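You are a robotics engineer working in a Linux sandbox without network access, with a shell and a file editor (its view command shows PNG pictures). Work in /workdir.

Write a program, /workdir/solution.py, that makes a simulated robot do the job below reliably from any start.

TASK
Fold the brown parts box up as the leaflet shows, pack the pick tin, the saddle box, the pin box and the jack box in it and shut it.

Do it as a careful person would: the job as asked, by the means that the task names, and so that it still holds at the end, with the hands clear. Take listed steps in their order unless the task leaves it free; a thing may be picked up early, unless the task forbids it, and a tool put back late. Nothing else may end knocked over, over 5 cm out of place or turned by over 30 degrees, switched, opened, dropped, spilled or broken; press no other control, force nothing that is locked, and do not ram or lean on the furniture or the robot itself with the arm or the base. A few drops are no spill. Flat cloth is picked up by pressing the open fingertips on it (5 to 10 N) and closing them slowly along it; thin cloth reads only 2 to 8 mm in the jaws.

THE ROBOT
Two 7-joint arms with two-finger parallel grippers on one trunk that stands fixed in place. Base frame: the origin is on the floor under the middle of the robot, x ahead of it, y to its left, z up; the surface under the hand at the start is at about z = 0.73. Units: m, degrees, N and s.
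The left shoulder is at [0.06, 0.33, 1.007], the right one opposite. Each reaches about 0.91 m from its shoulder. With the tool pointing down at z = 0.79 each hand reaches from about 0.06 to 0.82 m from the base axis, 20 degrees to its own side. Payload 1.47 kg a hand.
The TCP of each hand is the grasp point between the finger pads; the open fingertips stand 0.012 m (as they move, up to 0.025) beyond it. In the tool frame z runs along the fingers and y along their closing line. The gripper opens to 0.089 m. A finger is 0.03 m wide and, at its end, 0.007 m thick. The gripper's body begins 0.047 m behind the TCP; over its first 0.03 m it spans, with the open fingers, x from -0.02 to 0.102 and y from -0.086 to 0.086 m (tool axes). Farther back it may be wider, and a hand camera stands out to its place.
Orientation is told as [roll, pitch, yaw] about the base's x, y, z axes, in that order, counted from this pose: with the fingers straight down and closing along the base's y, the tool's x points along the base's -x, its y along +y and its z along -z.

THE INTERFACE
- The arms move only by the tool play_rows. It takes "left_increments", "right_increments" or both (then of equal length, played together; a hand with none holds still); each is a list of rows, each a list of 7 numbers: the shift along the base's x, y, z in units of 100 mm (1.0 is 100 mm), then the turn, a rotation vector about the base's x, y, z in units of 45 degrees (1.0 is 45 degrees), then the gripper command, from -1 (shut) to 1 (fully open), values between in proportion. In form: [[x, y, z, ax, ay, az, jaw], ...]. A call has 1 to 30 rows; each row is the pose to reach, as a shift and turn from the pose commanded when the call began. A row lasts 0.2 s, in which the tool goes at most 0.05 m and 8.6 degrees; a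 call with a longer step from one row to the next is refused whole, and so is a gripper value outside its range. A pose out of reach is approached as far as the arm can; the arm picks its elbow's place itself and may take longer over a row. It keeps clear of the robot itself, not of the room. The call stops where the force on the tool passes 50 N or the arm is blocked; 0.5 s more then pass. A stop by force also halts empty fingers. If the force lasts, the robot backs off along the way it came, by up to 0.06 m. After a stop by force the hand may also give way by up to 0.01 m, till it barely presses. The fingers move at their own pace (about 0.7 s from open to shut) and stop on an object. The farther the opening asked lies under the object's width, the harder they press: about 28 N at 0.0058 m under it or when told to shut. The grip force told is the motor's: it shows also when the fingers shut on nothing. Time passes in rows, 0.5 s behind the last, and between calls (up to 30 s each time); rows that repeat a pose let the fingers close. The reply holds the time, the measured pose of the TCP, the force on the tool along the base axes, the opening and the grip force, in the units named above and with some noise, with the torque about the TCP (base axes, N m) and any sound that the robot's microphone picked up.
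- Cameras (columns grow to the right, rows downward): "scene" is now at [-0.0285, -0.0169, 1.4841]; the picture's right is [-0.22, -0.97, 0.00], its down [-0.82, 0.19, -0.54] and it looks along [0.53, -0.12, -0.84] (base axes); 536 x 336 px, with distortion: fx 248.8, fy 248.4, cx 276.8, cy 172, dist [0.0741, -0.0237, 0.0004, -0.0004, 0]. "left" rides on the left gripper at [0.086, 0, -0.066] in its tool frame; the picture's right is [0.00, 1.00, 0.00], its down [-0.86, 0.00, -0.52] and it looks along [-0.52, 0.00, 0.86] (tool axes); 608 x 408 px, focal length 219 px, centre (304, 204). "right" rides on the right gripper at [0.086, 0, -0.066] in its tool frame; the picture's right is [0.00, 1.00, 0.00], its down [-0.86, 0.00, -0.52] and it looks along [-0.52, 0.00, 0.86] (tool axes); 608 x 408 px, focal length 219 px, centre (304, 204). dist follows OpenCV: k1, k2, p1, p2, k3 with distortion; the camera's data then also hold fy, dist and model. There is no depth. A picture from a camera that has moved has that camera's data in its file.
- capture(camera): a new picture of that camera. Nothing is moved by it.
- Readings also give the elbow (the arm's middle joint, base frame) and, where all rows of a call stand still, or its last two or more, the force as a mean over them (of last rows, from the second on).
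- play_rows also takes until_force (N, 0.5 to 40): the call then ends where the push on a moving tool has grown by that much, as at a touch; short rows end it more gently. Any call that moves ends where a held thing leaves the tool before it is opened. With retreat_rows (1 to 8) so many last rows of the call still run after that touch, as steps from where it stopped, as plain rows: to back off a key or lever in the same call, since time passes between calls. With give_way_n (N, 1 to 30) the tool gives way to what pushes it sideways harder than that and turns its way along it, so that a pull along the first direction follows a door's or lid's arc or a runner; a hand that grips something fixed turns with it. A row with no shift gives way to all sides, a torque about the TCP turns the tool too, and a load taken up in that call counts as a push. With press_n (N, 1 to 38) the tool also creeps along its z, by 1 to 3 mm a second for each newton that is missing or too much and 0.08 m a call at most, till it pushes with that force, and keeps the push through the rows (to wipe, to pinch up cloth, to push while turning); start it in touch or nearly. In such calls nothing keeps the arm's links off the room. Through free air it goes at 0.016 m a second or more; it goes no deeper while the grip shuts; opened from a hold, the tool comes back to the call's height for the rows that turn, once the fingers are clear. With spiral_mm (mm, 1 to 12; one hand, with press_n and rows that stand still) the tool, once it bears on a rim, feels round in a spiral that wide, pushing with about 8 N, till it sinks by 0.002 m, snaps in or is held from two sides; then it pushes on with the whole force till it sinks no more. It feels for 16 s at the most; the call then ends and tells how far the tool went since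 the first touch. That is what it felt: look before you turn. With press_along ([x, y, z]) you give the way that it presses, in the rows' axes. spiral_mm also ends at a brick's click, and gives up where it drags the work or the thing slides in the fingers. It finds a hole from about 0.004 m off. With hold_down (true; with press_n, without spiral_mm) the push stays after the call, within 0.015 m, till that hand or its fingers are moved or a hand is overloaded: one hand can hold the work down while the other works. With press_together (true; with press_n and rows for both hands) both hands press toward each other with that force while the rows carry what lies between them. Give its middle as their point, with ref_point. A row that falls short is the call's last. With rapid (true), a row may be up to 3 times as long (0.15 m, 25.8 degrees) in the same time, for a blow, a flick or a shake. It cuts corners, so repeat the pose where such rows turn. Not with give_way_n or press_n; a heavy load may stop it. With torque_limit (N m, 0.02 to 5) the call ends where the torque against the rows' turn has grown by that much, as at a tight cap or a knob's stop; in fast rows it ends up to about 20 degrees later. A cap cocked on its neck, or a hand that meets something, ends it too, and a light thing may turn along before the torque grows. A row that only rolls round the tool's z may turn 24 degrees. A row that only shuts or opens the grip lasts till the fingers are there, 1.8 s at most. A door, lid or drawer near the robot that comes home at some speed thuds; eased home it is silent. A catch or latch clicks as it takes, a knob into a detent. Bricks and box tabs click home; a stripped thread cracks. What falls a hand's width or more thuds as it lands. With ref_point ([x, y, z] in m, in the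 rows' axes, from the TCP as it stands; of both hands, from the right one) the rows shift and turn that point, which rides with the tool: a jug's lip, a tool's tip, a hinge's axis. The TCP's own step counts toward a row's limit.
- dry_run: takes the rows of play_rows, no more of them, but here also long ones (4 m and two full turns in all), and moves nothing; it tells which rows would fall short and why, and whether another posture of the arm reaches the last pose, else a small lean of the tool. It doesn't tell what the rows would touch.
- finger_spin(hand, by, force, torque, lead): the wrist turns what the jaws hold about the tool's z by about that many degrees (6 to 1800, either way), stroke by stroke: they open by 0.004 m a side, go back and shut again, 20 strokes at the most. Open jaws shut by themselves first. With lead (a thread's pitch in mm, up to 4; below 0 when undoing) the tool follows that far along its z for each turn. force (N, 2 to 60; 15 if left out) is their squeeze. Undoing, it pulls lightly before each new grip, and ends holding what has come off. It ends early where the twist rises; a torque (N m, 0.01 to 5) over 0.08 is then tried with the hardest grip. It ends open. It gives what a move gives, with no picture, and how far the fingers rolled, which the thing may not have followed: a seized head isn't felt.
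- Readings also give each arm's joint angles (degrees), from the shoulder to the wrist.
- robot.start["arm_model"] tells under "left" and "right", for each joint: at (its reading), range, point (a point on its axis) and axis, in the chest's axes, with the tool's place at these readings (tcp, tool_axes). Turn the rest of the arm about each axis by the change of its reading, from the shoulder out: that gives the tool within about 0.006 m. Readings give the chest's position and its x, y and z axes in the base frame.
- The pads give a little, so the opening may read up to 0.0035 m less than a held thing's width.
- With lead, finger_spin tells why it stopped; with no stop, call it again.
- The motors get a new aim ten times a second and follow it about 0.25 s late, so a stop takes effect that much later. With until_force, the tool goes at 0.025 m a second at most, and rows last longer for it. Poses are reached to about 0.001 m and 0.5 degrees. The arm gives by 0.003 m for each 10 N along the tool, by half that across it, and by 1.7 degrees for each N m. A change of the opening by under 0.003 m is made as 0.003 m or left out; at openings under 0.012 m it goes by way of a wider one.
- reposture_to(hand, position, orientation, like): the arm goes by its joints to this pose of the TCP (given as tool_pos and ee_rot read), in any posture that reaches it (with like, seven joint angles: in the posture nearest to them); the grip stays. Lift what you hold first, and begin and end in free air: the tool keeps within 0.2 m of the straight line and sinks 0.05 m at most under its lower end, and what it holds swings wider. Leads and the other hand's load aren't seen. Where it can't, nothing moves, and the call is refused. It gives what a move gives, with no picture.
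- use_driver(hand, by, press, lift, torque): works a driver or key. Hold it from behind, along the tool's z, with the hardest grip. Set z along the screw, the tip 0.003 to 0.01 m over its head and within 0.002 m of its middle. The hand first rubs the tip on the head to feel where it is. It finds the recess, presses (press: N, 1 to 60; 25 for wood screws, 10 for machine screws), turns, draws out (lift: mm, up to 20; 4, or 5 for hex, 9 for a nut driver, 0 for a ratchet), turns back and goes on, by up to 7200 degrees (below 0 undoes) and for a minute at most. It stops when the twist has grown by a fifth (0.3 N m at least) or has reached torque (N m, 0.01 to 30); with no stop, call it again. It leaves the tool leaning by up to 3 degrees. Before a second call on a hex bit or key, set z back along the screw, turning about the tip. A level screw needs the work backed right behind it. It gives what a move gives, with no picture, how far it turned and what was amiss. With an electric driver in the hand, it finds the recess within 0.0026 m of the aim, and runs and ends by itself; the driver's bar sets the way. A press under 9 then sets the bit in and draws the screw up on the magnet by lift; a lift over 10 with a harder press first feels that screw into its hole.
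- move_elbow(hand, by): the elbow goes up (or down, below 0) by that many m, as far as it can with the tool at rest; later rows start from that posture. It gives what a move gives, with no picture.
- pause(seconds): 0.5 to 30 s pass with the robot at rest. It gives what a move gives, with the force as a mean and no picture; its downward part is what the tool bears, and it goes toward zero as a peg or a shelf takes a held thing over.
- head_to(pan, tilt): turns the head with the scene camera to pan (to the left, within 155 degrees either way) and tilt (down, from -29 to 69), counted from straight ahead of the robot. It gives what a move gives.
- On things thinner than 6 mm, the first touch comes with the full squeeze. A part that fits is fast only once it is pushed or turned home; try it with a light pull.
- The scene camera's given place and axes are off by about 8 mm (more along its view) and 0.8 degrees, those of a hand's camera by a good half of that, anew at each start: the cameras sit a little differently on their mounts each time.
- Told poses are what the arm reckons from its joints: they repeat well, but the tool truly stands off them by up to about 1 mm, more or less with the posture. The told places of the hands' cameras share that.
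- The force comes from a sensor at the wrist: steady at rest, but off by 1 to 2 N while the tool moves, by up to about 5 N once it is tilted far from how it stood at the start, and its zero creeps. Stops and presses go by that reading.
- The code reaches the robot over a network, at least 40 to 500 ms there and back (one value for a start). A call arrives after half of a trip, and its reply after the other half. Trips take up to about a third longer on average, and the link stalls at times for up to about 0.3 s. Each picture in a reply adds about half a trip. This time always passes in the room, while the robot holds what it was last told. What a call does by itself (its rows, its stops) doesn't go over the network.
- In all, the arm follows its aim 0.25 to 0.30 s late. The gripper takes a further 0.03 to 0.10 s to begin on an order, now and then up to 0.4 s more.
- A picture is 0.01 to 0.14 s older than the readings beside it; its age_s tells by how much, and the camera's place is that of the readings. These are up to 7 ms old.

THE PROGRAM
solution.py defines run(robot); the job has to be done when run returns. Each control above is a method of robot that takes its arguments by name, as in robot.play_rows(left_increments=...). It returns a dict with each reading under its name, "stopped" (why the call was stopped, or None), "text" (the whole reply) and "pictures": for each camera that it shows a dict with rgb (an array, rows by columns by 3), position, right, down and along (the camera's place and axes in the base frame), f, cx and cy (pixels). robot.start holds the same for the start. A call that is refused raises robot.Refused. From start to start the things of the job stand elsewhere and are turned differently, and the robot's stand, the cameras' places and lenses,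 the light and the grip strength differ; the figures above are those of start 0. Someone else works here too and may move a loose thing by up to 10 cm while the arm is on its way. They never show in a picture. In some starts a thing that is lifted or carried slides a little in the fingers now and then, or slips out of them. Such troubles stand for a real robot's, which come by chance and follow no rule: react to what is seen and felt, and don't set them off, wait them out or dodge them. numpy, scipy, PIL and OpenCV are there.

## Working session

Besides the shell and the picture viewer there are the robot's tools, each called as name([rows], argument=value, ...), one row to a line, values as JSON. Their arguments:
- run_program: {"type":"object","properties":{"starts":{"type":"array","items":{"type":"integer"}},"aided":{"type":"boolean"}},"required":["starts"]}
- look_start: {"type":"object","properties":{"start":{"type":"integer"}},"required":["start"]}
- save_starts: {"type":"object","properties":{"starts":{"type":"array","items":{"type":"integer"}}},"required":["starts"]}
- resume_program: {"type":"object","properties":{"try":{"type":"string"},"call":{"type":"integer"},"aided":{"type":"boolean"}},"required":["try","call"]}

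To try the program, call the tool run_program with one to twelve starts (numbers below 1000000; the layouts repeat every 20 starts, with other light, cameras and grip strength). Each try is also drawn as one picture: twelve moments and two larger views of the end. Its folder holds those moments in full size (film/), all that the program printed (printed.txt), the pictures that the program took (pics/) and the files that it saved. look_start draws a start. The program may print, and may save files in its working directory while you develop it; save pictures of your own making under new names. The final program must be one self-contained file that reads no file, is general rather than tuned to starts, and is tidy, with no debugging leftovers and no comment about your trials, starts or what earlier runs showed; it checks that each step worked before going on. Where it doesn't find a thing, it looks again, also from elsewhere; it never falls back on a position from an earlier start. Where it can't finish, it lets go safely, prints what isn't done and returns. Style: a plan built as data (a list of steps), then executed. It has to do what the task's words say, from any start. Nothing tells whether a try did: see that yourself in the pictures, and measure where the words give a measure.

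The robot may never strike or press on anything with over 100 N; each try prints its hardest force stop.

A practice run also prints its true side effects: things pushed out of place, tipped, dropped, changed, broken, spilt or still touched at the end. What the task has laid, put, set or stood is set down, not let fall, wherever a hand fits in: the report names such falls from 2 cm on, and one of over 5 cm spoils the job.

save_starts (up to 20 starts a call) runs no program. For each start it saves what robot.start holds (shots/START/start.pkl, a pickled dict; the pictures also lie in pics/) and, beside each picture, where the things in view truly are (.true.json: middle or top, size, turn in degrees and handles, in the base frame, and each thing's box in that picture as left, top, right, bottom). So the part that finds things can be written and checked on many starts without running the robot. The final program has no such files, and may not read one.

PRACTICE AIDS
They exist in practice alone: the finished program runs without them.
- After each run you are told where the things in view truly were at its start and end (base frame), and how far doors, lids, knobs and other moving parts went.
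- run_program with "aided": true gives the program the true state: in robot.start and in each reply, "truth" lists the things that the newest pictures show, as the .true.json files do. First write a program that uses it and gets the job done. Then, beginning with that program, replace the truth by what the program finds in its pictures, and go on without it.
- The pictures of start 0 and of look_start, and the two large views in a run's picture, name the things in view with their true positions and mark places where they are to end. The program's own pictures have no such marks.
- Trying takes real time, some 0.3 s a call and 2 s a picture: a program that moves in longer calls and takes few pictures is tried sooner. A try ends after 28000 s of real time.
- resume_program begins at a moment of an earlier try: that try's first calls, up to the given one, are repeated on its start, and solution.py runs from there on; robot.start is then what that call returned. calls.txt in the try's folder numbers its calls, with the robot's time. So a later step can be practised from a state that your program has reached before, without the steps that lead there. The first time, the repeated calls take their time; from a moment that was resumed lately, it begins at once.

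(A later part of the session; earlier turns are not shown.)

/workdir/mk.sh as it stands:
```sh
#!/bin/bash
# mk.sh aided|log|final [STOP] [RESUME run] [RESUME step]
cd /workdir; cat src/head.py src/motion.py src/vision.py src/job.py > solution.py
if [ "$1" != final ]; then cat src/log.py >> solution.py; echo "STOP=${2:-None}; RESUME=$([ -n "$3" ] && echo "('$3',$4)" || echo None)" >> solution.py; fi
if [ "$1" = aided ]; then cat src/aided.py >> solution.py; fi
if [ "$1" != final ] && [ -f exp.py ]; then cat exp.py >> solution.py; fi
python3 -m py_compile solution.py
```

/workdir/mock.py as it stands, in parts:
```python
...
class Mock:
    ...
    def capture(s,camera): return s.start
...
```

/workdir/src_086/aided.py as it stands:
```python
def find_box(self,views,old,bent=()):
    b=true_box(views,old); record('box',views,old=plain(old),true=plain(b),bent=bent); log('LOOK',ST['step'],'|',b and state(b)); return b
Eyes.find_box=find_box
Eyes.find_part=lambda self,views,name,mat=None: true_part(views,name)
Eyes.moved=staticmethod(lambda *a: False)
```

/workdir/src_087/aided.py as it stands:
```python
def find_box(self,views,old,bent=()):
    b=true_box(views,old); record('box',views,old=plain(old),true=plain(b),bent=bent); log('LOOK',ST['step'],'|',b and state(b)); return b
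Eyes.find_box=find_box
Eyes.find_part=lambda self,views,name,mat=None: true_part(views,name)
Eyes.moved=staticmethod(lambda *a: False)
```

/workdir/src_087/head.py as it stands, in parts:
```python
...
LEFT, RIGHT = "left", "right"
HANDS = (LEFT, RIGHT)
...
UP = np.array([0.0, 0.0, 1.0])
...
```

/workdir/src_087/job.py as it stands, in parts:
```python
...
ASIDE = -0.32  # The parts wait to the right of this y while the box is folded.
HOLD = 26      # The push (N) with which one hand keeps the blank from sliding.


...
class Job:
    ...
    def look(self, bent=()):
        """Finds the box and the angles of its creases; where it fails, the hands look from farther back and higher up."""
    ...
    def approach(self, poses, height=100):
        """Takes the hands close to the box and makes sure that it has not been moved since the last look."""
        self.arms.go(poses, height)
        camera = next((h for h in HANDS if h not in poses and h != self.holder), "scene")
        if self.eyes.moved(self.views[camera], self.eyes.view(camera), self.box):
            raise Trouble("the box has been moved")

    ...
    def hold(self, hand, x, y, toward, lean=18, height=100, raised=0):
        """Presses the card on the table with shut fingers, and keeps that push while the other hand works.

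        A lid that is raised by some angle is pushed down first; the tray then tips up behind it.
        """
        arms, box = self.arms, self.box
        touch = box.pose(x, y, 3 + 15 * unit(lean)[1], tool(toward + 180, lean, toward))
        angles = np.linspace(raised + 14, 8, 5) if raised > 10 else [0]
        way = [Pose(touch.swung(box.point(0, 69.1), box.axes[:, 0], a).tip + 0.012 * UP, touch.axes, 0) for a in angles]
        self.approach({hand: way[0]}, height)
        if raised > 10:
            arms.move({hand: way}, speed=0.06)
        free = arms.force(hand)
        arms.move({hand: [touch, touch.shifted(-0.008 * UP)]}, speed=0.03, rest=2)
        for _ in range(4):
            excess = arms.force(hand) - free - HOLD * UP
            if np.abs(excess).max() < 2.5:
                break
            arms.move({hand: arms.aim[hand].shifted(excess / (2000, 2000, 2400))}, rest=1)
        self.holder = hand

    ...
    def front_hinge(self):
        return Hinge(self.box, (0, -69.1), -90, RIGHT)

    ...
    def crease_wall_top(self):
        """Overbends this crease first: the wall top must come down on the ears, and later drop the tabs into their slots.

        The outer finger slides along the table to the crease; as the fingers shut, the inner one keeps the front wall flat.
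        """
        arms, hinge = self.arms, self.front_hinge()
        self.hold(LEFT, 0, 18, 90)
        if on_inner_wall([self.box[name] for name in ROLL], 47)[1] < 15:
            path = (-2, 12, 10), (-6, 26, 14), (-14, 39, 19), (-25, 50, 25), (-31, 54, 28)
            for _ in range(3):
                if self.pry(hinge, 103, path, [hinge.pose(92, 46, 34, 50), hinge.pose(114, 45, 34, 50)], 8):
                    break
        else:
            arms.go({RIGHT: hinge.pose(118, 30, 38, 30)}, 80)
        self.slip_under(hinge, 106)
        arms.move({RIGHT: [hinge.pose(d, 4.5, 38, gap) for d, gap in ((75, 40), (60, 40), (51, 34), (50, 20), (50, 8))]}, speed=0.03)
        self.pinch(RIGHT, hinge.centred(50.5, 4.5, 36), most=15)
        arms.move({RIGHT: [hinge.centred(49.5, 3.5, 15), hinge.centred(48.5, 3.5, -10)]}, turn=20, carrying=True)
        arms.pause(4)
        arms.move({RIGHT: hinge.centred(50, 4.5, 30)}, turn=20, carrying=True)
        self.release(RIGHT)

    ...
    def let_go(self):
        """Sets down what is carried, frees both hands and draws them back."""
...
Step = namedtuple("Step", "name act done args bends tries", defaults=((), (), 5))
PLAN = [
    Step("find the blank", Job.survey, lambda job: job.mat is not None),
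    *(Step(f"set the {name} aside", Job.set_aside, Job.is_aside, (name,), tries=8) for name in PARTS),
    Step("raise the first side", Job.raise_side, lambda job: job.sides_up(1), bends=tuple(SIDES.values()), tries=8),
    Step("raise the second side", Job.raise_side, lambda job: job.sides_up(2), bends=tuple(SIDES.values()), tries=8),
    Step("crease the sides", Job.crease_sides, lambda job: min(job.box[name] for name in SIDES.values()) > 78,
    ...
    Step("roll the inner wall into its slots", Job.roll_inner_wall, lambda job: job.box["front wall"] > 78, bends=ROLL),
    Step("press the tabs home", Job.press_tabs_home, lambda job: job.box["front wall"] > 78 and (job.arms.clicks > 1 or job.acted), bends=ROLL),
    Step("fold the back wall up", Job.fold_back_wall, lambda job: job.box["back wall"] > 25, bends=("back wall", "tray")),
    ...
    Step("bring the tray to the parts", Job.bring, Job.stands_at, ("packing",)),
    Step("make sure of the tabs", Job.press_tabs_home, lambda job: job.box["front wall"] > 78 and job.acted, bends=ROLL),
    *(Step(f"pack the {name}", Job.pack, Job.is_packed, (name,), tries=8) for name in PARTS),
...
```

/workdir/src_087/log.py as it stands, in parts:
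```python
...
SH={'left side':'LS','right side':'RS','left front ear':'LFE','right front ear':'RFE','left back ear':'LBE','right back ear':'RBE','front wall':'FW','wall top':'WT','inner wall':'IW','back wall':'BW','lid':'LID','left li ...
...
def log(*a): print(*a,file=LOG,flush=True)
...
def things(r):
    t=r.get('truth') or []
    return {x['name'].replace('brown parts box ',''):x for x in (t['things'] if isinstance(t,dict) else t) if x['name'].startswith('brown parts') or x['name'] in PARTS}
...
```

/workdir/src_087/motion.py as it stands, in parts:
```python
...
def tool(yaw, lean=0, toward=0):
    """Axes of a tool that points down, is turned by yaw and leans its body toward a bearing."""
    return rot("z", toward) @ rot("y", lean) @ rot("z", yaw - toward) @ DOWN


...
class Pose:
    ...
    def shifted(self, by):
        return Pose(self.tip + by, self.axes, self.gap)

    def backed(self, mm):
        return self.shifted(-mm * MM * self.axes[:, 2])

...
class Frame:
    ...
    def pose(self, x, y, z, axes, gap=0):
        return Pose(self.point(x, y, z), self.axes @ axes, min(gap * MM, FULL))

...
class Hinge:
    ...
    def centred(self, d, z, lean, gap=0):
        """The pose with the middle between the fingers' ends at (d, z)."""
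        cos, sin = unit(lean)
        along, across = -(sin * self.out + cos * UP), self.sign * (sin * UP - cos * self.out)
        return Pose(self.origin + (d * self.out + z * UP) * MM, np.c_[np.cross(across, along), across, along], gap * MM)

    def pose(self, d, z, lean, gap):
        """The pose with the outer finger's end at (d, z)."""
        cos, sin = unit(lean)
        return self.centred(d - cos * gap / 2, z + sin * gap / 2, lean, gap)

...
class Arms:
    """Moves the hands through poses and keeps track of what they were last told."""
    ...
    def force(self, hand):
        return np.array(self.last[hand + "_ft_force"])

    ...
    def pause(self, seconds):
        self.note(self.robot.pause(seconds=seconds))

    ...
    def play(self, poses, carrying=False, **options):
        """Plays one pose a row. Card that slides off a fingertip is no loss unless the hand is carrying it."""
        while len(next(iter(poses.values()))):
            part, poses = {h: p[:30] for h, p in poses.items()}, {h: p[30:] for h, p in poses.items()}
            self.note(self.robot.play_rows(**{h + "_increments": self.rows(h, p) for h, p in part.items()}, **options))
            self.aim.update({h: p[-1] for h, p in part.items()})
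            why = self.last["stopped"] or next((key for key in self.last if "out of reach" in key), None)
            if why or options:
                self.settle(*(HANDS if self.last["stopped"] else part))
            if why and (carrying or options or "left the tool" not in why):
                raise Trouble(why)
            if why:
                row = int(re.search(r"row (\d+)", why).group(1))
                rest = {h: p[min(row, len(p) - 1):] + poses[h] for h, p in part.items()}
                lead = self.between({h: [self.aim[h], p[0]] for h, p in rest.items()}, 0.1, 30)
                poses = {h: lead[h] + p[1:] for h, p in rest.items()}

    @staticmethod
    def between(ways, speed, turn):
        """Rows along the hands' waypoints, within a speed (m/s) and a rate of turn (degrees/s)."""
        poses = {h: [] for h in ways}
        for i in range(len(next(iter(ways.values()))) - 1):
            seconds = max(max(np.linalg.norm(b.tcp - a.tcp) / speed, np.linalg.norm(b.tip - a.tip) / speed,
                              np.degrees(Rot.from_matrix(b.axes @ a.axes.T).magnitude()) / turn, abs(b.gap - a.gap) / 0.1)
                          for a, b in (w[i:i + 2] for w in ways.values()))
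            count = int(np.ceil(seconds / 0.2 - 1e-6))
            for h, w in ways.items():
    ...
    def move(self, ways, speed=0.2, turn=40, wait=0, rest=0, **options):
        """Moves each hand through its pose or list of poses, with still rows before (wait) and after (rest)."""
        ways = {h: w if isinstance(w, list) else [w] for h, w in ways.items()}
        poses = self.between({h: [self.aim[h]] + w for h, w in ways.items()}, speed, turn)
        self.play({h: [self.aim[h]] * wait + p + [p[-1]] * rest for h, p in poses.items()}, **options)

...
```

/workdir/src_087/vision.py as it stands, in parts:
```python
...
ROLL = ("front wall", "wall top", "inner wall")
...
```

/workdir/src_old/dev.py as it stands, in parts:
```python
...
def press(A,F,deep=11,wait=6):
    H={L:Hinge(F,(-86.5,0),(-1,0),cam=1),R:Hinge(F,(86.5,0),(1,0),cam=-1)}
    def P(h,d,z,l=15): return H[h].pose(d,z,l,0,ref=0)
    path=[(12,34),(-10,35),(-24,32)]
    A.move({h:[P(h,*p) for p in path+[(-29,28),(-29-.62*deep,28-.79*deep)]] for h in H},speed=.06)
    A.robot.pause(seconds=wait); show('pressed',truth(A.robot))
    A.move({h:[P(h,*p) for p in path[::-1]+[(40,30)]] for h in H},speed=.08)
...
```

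```bash
cd /workdir && python3 - <<'EOF'
p='/workdir/src/motion.py'; s=open(p).read()
a='''        """Plays one pose a row. Card that slides off a fingertip is no loss unless the hand is carrying it."""
'''
assert a in s
s=s.replace(a,a+'''        still = {h: self.aim[h] for h in HANDS if h not in poses}
''')
a='''                lead = self.between('''
s=s.replace(a,'''                rest.update({h: [pose] * len(next(iter(rest.values()))) for h, pose in still.items()})
'''+a)
open(p,'w').write(s)
EOF
cat > exp.py <<'EOF'
def wt(job):
    T={}
    for c in ('left','scene'): T.update(things(job.robot.capture(camera=c)))
    return {SH[k]:T[k]['now'] for k in ROLL if k in T}
def experiment(self):
    arms=self.arms; log('EXP start',wt(self))
    for d,z,t in ((-7.5,45,8),(-9.5,45,8),(-9.5,39,8),(-9.5,39,30),(-7.5,36,8)):
        hinge=self.front_hinge()
        try:
            self.approach({RIGHT: hinge.centred(d, 66, 0)})
            arms.move({RIGHT: [hinge.centred(d, h, 0) for h in (58, z)]}, speed=0.03, rest=3)
            log('EXP pressed',d,z,t,arms.force(RIGHT),wt(self)); arms.pause(t); log('EXP dwelt',arms.force(RIGHT),wt(self))
        except Trouble as e: log('EXP trouble',e); self.let_go()
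        self.look(); log('EXP after',wt(self))
PLAN[15]=Step('exp',experiment,lambda job: job.acted,tries=1)
EOF
./mk.sh aided 16 087_start48 15; grep -h "wall top turns" -r runs/07[2-3]*/ --include=*.txt -o -m1 | head -3; for r in runs/07[2-4]*; do echo $r $(grep -o "WT=[0-9]*" $r/log.txt 2>/dev/null| tr '\n' ' ' | tail -c 150); done
```

```text
runs/072_start1 T=57 WT=40 WT=29 WT=29 WT=99 WT=102 WT=57 WT=57 WT=35 WT=53 WT=53 WT=78 WT=97 WT=87 WT=84 WT=80 WT=70 WT=77 WT=81 WT=81 WT=71 WT=76 WT=76 WT=79 WT=81
runs/073_start1 WT=81 WT=81 WT=79
runs/074_start2 WT=8 WT=8 WT=28 WT=11 WT=11 WT=21 WT=34 WT=22 WT=16 WT=16 WT=22 WT=16 WT=21 WT=16
runs/074_start4 WT=5 WT=5 WT=21 WT=7 WT=16 WT=17 WT=24 WT=15 WT=10 WT=10 WT=15 WT=11 WT=13 WT=11
runs/074_start9 WT=26 WT=22 WT=48 WT=32 WT=23 WT=23 WT=88 WT=92 WT=51 WT=51 WT=53 WT=36 WT=47 WT=47 WT=96 WT=85 WT=79 WT=70 WT=72 WT=76 WT=76 WT=81 WT=81 WT=76 WT=76
```

resume_program(try="087_start48", call=282, aided=true)

```text
start 48: the program ran to its end; ended at 800 s after 99 calls; force stops 1, the hardest at 50 N; side effects: none; picture: runs/088_start48/film.png
truly, at the start (base frame, m): brown parts box middle [0.365, 0.145, 0.732], turned -45.0 degrees; pick tin middle [0.482, -0.04, 0.738], turned 28.0 degrees; brown parts box inside top [0.367, 0.146, 0.733], turned -45.0 degrees; saddle box middle [0.579, -0.193, 0.738], turned -82.0 degrees; pin box middle [0.569, 0.005, 0.738], turned 90.0 degrees; jack box middle [0.352, -0.156, 0.739], turned -95.0 degrees; brown parts box back wall middle [0.432, 0.211, 0.732], turned to -0.1 degrees (shut 90.0, open 0.0); brown parts box right back ear middle [0.51, 0.132, 0.732], turned to -0.0 degrees (shut 90.0, open 0.0); brown parts box right side middle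 [0.444, 0.066, 0.732], turned to -0.0 degrees (shut 90.0, open 0.0); brown parts box lid middle [0.495, 0.273, 0.731], turned to 0.1 degrees (shut 90.0, open 0.0); brown parts box left back ear middle [0.354, 0.289, 0.732], turned to -0.0 degrees (shut 90.0, open 0.0); brown parts box right lid wing middle [0.568, 0.204, 0.731], turned to 0.0 degrees (shut 90.0, open 0.0); brown parts box left side middle [0.287, 0.224, 0.732], turned to -0.0 degrees (shut 90.0, open 0.0); brown parts box front wall middle [0.299, 0.079, 0.732], turned to -0.0 degrees (shut 90.0, open 0.0); brown parts box right front ear middle [0.376, -0.001, 0.732], turned to -0.0 degrees (shut 90.0, open 0.0); brown parts box left lid wing middle [0.426, 0.347, 0.731], turned to 0.0 degrees (shut 90.0, open 0.0)
truly, at the end (base frame, m): brown parts box middle [0.439, 0.017, 0.732], turned -2.0 degrees; pick tin middle [0.35, -0.345, 0.738], turned 90.0 degrees; brown parts box inside top [0.439, 0.019, 0.733], turned -2.0 degrees; saddle box middle [0.429, -0.346, 0.738], turned 0.0 degrees; pin box middle [0.351, -0.437, 0.738], turned 0.0 degrees; jack box middle [0.35, -0.524, 0.739], turned -90.0 degrees; brown parts box lid flap middle [0.45, 0.283, 0.732], turned to 0.0 degrees (shut 90.0, open 0.0); brown parts box wall top middle [0.436, -0.049, 0.78], turned to 94.1 degrees (shut 90.0, open 0.0); brown parts box right lid wing middle [0.547, 0.198, 0.732], turned to 0.1 degrees (shut 90.0, open 0.0); brown parts box front wall middle [0.436, -0.052, 0.756], turned to 89.4 degrees (shut 90.0, open 0.0); brown parts box lid middle [0.446, 0.2, 0.731], turned to 0.1 degrees (shut 90.0, open 0.0); brown parts box inner wall middle [0.436, -0.045, 0.756], turned to 85.0 degrees (shut 90.0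, open 0.0); thumb nut middle [0.508, -0.472, 0.896], turned -90.0 degrees; thumb nut middle [0.564, -0.472, 0.896], turned -90.0 degrees; brown parts box right side middle [0.525, 0.014, 0.756], turned to 90.4 degrees (shut 90.0, open 0.0); brown parts box left lid wing middle [0.346, 0.207, 0.732], turned to 0.1 degrees (shut 90.0, open 0.0)
truly, parts that move: brown parts box back wall turns from 90 (shut) to 0 (open) degrees: -0.1 at the start, -0.2 to 1.2 on the way, -0.2 at the end; brown parts box right back ear turns from 90 (shut) to 0 (open) degrees: -0 at the start, -38.1 to 148 on the way, 83 at the end; brown parts box right side turns from 90 (shut) to 0 (open) degrees: -0 at the start, -0 to 150.9 on the way, 90.4 at the end; brown parts box lid turns from 90 (shut) to 0 (open) degrees: 0.1 at the start, -0.1 to 0.2 on the way, 0.1 at the end; brown parts box left back ear turns from 90 (shut) to 0 (open) degrees: -0 at the start, -35.3 to 149.4 on the way, 83.9 at the end; brown parts box right lid wing turns from 90 (shut) to 0 (open) degrees: 0 at the start, 0 to 0.1 on the way, 0.1 at the end; brown parts box left side turns from 90 (shut) to 0 (open) degrees: -0 at the start, -0 to 150.2 on the way, 90.3 at the end; brown parts box front wall turns from 90 (shut) to 0 (open) degrees: -0 at the start, -0 to 90.6 on the way, 89.4 at the end
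sim 798 calls 381
```

```bash
cd /workdir && grep EXP runs/088_start48/log.txt
```

```text
EXP start {'FW': 89.5, 'WT': 78.3, 'IW': 100.7}
EXP pressed -7.5 45 8 [-3.5 -1.6 14.7] {'FW': 90.5, 'WT': 78.6, 'IW': 100.5}
EXP dwelt [-2.9 -1.8 14.4] {'FW': 90.5, 'WT': 78.6, 'IW': 100.4}
EXP after {'FW': 89.5, 'WT': 78.7, 'IW': 100.3}
EXP pressed -9.5 45 8 [-1.4  0.7 10.4] {'FW': 89.6, 'WT': 79.1, 'IW': 99.9}
EXP dwelt [-0.8  0.7 10. ] {'FW': 89.6, 'WT': 79.1, 'IW': 99.9}
EXP after {'FW': 89.5, 'WT': 79.1, 'IW': 99.9}
EXP pressed -9.5 39 8 [-6.1 -2.8 21.3] {'FW': 90.6, 'WT': 92.2, 'IW': 87.0}
EXP dwelt [-4.5 -1.9 20.1] {'FW': 90.5, 'WT': 93.7, 'IW': 85.4}
EXP after {'FW': 89.4, 'WT': 93.8, 'IW': 85.4}
EXP pressed -9.5 39 30 [-5.9 -2.8 19.7] {'FW': 90.5, 'WT': 93.9, 'IW': 85.2}
EXP dwelt [-0.6  0.1  8.9] {'FW': 89.5, 'WT': 94.1, 'IW': 85.0}
EXP after {'FW': 89.5, 'WT': 94.1, 'IW': 85.0}
EXP pressed -7.5 36 8 [-6.4 -3.7 27.1] {'FW': 90.5, 'WT': 94.1, 'IW': 85.1}
EXP dwelt [-5.8 -3.3 26.8] {'FW': 90.5, 'WT': 94.1, 'IW': 85.1}
EXP after {'FW': 89.4, 'WT': 94.1, 'IW': 85.0}
```

```bash
cd /workdir && rm exp.py && python3 - <<'EOF'
p='/workdir/src/job.py'; s=open(p).read()
def rep(a,b,n=1):
    global s
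    assert s.count(a)==n,(a,s.count(a)); s=s.replace(a,b)
rep("""        free = arms.force(hand)
        arms.move({hand: [touch, touch.shifted(-0.008 * UP)]}, speed=0.03, rest=2)
        for _ in range(4):
            excess = arms.force(hand) - free - HOLD * UP
            if np.abs(excess).max() < 2.5:
                break
            arms.move({hand: arms.aim[hand].shifted(excess / (2000, 2000, 2400))}, rest=1)
""","""        arms.press(hand, touch, 26)
""")
rep("""HOLD = 26      # The push (N) with which one hand keeps the blank from sliding.
""","")
rep("""        arms, hinge = self.arms, self.front_hinge()
        self.approach({RIGHT: hinge.centred(-7.5, 66, 0)})
        arms.move({RIGHT: [hinge.centred(-7.5, z, 0) for z in (58, 45)]}, speed=0.03, rest=3)
""","""        \"\"\"The fingers' ends lie across the wall top and press it level.\"\"\"
        touch = self.box.pose(0, -65, 52, tool(90))
        self.approach({RIGHT: touch.backed(14)})
        self.arms.press(RIGHT, touch, 28)

    def tabs_home(self):
        \"\"\"Once pressed, the front wall stands; if the tabs have not been heard to click, they are pressed a second time.\"\"\"
        return self.acted and self.box["front wall"] > 78 and (self.arms.clicks > 1 or self.attempt > 0)
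""")
rep("""lambda job: job.box["front wall"] > 78 and (job.arms.clicks > 1 or job.acted), bends""","Job.tabs_home, bends")
rep("""lambda job: job.box["front wall"] > 78 and job.acted, bends""","Job.tabs_home, bends")
open(p,'w').write(s)
p='/workdir/src/motion.py'; s=open(p).read()
rep('''    @staticmethod
    def turn_of(''','''    def press(self, hand, touch, newtons):
        """Aims so far beyond the pose of first touch that the hand bears straight down with this force, and stays so."""
        free = self.force(hand)
        self.move({hand: [touch, touch.shifted(-0.008 * UP)]}, speed=0.03, rest=2)
        for _ in range(4):
            excess = self.force(hand) - free - newtons * UP
            if np.abs(excess).max() < 2.5:
                break
            self.move({hand: self.aim[hand].shifted(excess / (2000, 2000, 2400))}, rest=1)

    @staticmethod
    def turn_of(''')
open(p,'w').write(s)
EOF
./mk.sh log
grep -A1 "hold  " runs/087_start42/log.txt | grep "f=" | sed -E 's/.*f=/f=/' | cut -c1-24 | tr '\n' ' ' | cut -c1-1500
```

```text
f=[-2.0, -3.1, 10.8] o=0 f=[-4.2, -4.8, 20.4] o=0 f=[0.1, 0.0, 20.0] o=0.0 f=[-2.7, -3.5, 25.4] o=0 f=[0.3, 0.6, 23.3] o=0.0 f=[-2.1, -2.6, 11.0] o=0 f=[-3.3, -4.0, 18.3] o=0 f=[-0.5, -1.1, 20.3] o=0 f=[-1.7, -1.8, 24.4] o=0 f=[-3.7, 2.8, 12.9] o=0. f=[-3.9, 1.6, 20.1] o=0. f=[-1.5, 0.2, 22.6] o=0. f=[-0.7, 0.3, 23.9] o=0. f=[-3.3, -2.8, 15.4] o=0 f=[-3.5, -2.7, 22.2] o=0 f=[-1.3, 0.2, 23.6] o=0. f=[-0.4, 0.3, 24.7] o=0. f=[-3.9, 2.2, 14.6] o=0. f=[-4.0, 1.7, 23.3] o=0. f=[-1.4, -0.1, 22.9] o=0 f=[-0.5, -0.1, 24.2] o=0 f=[-3.3, 1.5, 13.8] o=0. f=[-4.1, 1.8, 22.5] o=0. f=[-1.3, 0.1, 22.6] o=0. f=[-0.7, -0.9, 25.5] o=0 f=[-3.0, 2.3, 13.1] o=0. f=[-4.4, 1.6, 22.7] o=0. f=[-1.8, -0.1, 22.8] o=0 f=[-0.8, 0.1, 24.0] o=0. f=[-3.8, 2.6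, 14.4] o=0. f=[-3.8, 2.6, 21.2] o=0. f=[-1.4, 0.2, 22.7] o=0. f=[-1.2, 0.7, 24.4] o=0. f=[-2.2, -4.6, 12.7] o=0 f=[-3.0, -6.3, 21.4] o=0 f=[1.0, 0.0, 20.4] o=0.0 f=[-1.8, -2.9, 26.3] o=0 f=[0.6, 0.6, 24.3] o=0.0 f=[-4.6, 2.6, 16.5] o=0. f=[-3.3, 0.4, 21.5] o=0. f=[-1.7, 0.8, 24.6] o=0. f=[-4.8, 2.3, 13.9] o=0. f=[-6.0, 0.7, 24.5] o=0. f=[-1.2, -1.6, 21.8] o=0 f=[-1.5, 0.6, 26.1] o=0. f=[-3.7, -3.0, 18.4] o=0 f=[-2.8, -0.8, 23.7] o=0 f=[-0.2, -0.8, 24.5] o=0 
```

```bash
cd /workdir && ls && cat mk.sh && wc -l src/*.py solution.py && cat sm.sh lg.sh
```

```text
__pycache__
crop.py
dv.py
lg.sh
lib0.py
mk.sh
mock.py
o1.txt
pics
runs
shots
sm.sh
solution.py
src
src_079
src_080
src_086
src_087
src_old
st.sh
start0
t.py
t1.py
t10.py
t11.py
t12.py
t13.py
t14.py
t15.py
t16.py
t17.py
t2.py
t3.py
t4.py
t5.py
t6.py
t7.py
t8.py
t9.py
v
#!/bin/bash
# mk.sh aided|log|final [STOP] [RESUME run] [RESUME step]
cd /workdir; cat src/head.py src/motion.py src/vision.py src/job.py > solution.py
if [ "$1" != final ]; then cat src/log.py >> solution.py; echo "STOP=${2:-None}; RESUME=$([ -n "$3" ] && echo "('$3',$4)" || echo None)" >> solution.py; fi
if [ "$1" = aided ]; then cat src/aided.py >> solution.py; fi
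if [ "$1" != final ] && [ -f exp.py ]; then cat exp.py >> solution.py; fi
python3 -m py_compile solution.py
     5 src/aided.py
    33 src/head.py
   671 src/job.py
   102 src/log.py
   305 src/motion.py
   486 src/vision.py
  1598 solution.py
  3200 total
#!/bin/bash
# sm.sh RUN: summary of each start
for d in /workdir/runs/$(printf %03d $((10#$1)))_*; do echo -n "$(basename $d): "; grep "^LOOK" $d/log.txt | sed 's/^LOOK //; s/ |.*//' | uniq -c | awk '$1>1 && !/find the blank/ || $1>2 {printf "%s; ", $0}' | tr -s ' '; echo
grep -E "^(MOVED|TILT)|SEARCH|\| None|None err" $d/log.txt | grep -v "find the blank" | cut -c1-170
grep "^LOOK" $d/log.txt | awk -F'err ' '{split($2,a,/[, ]/); if (a[1]^2+a[2]^2>12) print}' | grep -v "find the blank" | cut -c1-170
grep -E "^CAL|^LOOK shut" $d/log.txt | cut -c1-170; done
#!/bin/bash
# lg.sh RUN[_startN] [from-pattern] [lines]: compact log
case $1 in *_*) f=/workdir/runs/$1/log.txt;; *) f=$(ls -d /workdir/runs/$(printf %03d $((10#$1)))_* | head -1)/log.txt;; esac
sed -n "/^== ${2:-}/,\$p" $f | grep -vE "look/|withdraw|straighten" | awk '/^#/{h=$0; sub(/^#[0-9]+ [0-9.]+ /,"",h); n=$1; next} /^     [lr] q=/{ if(h!="") {match($0,/f=\[[^]]*\] o=[0-9.-]*/); printf "%s %s %s %s\n", n, substr(h,1,70), $1, substr($0,RSTART,RLENGTH)}; h=""; next} {print}' | cut -c1-170 | head -${3:-80}
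```

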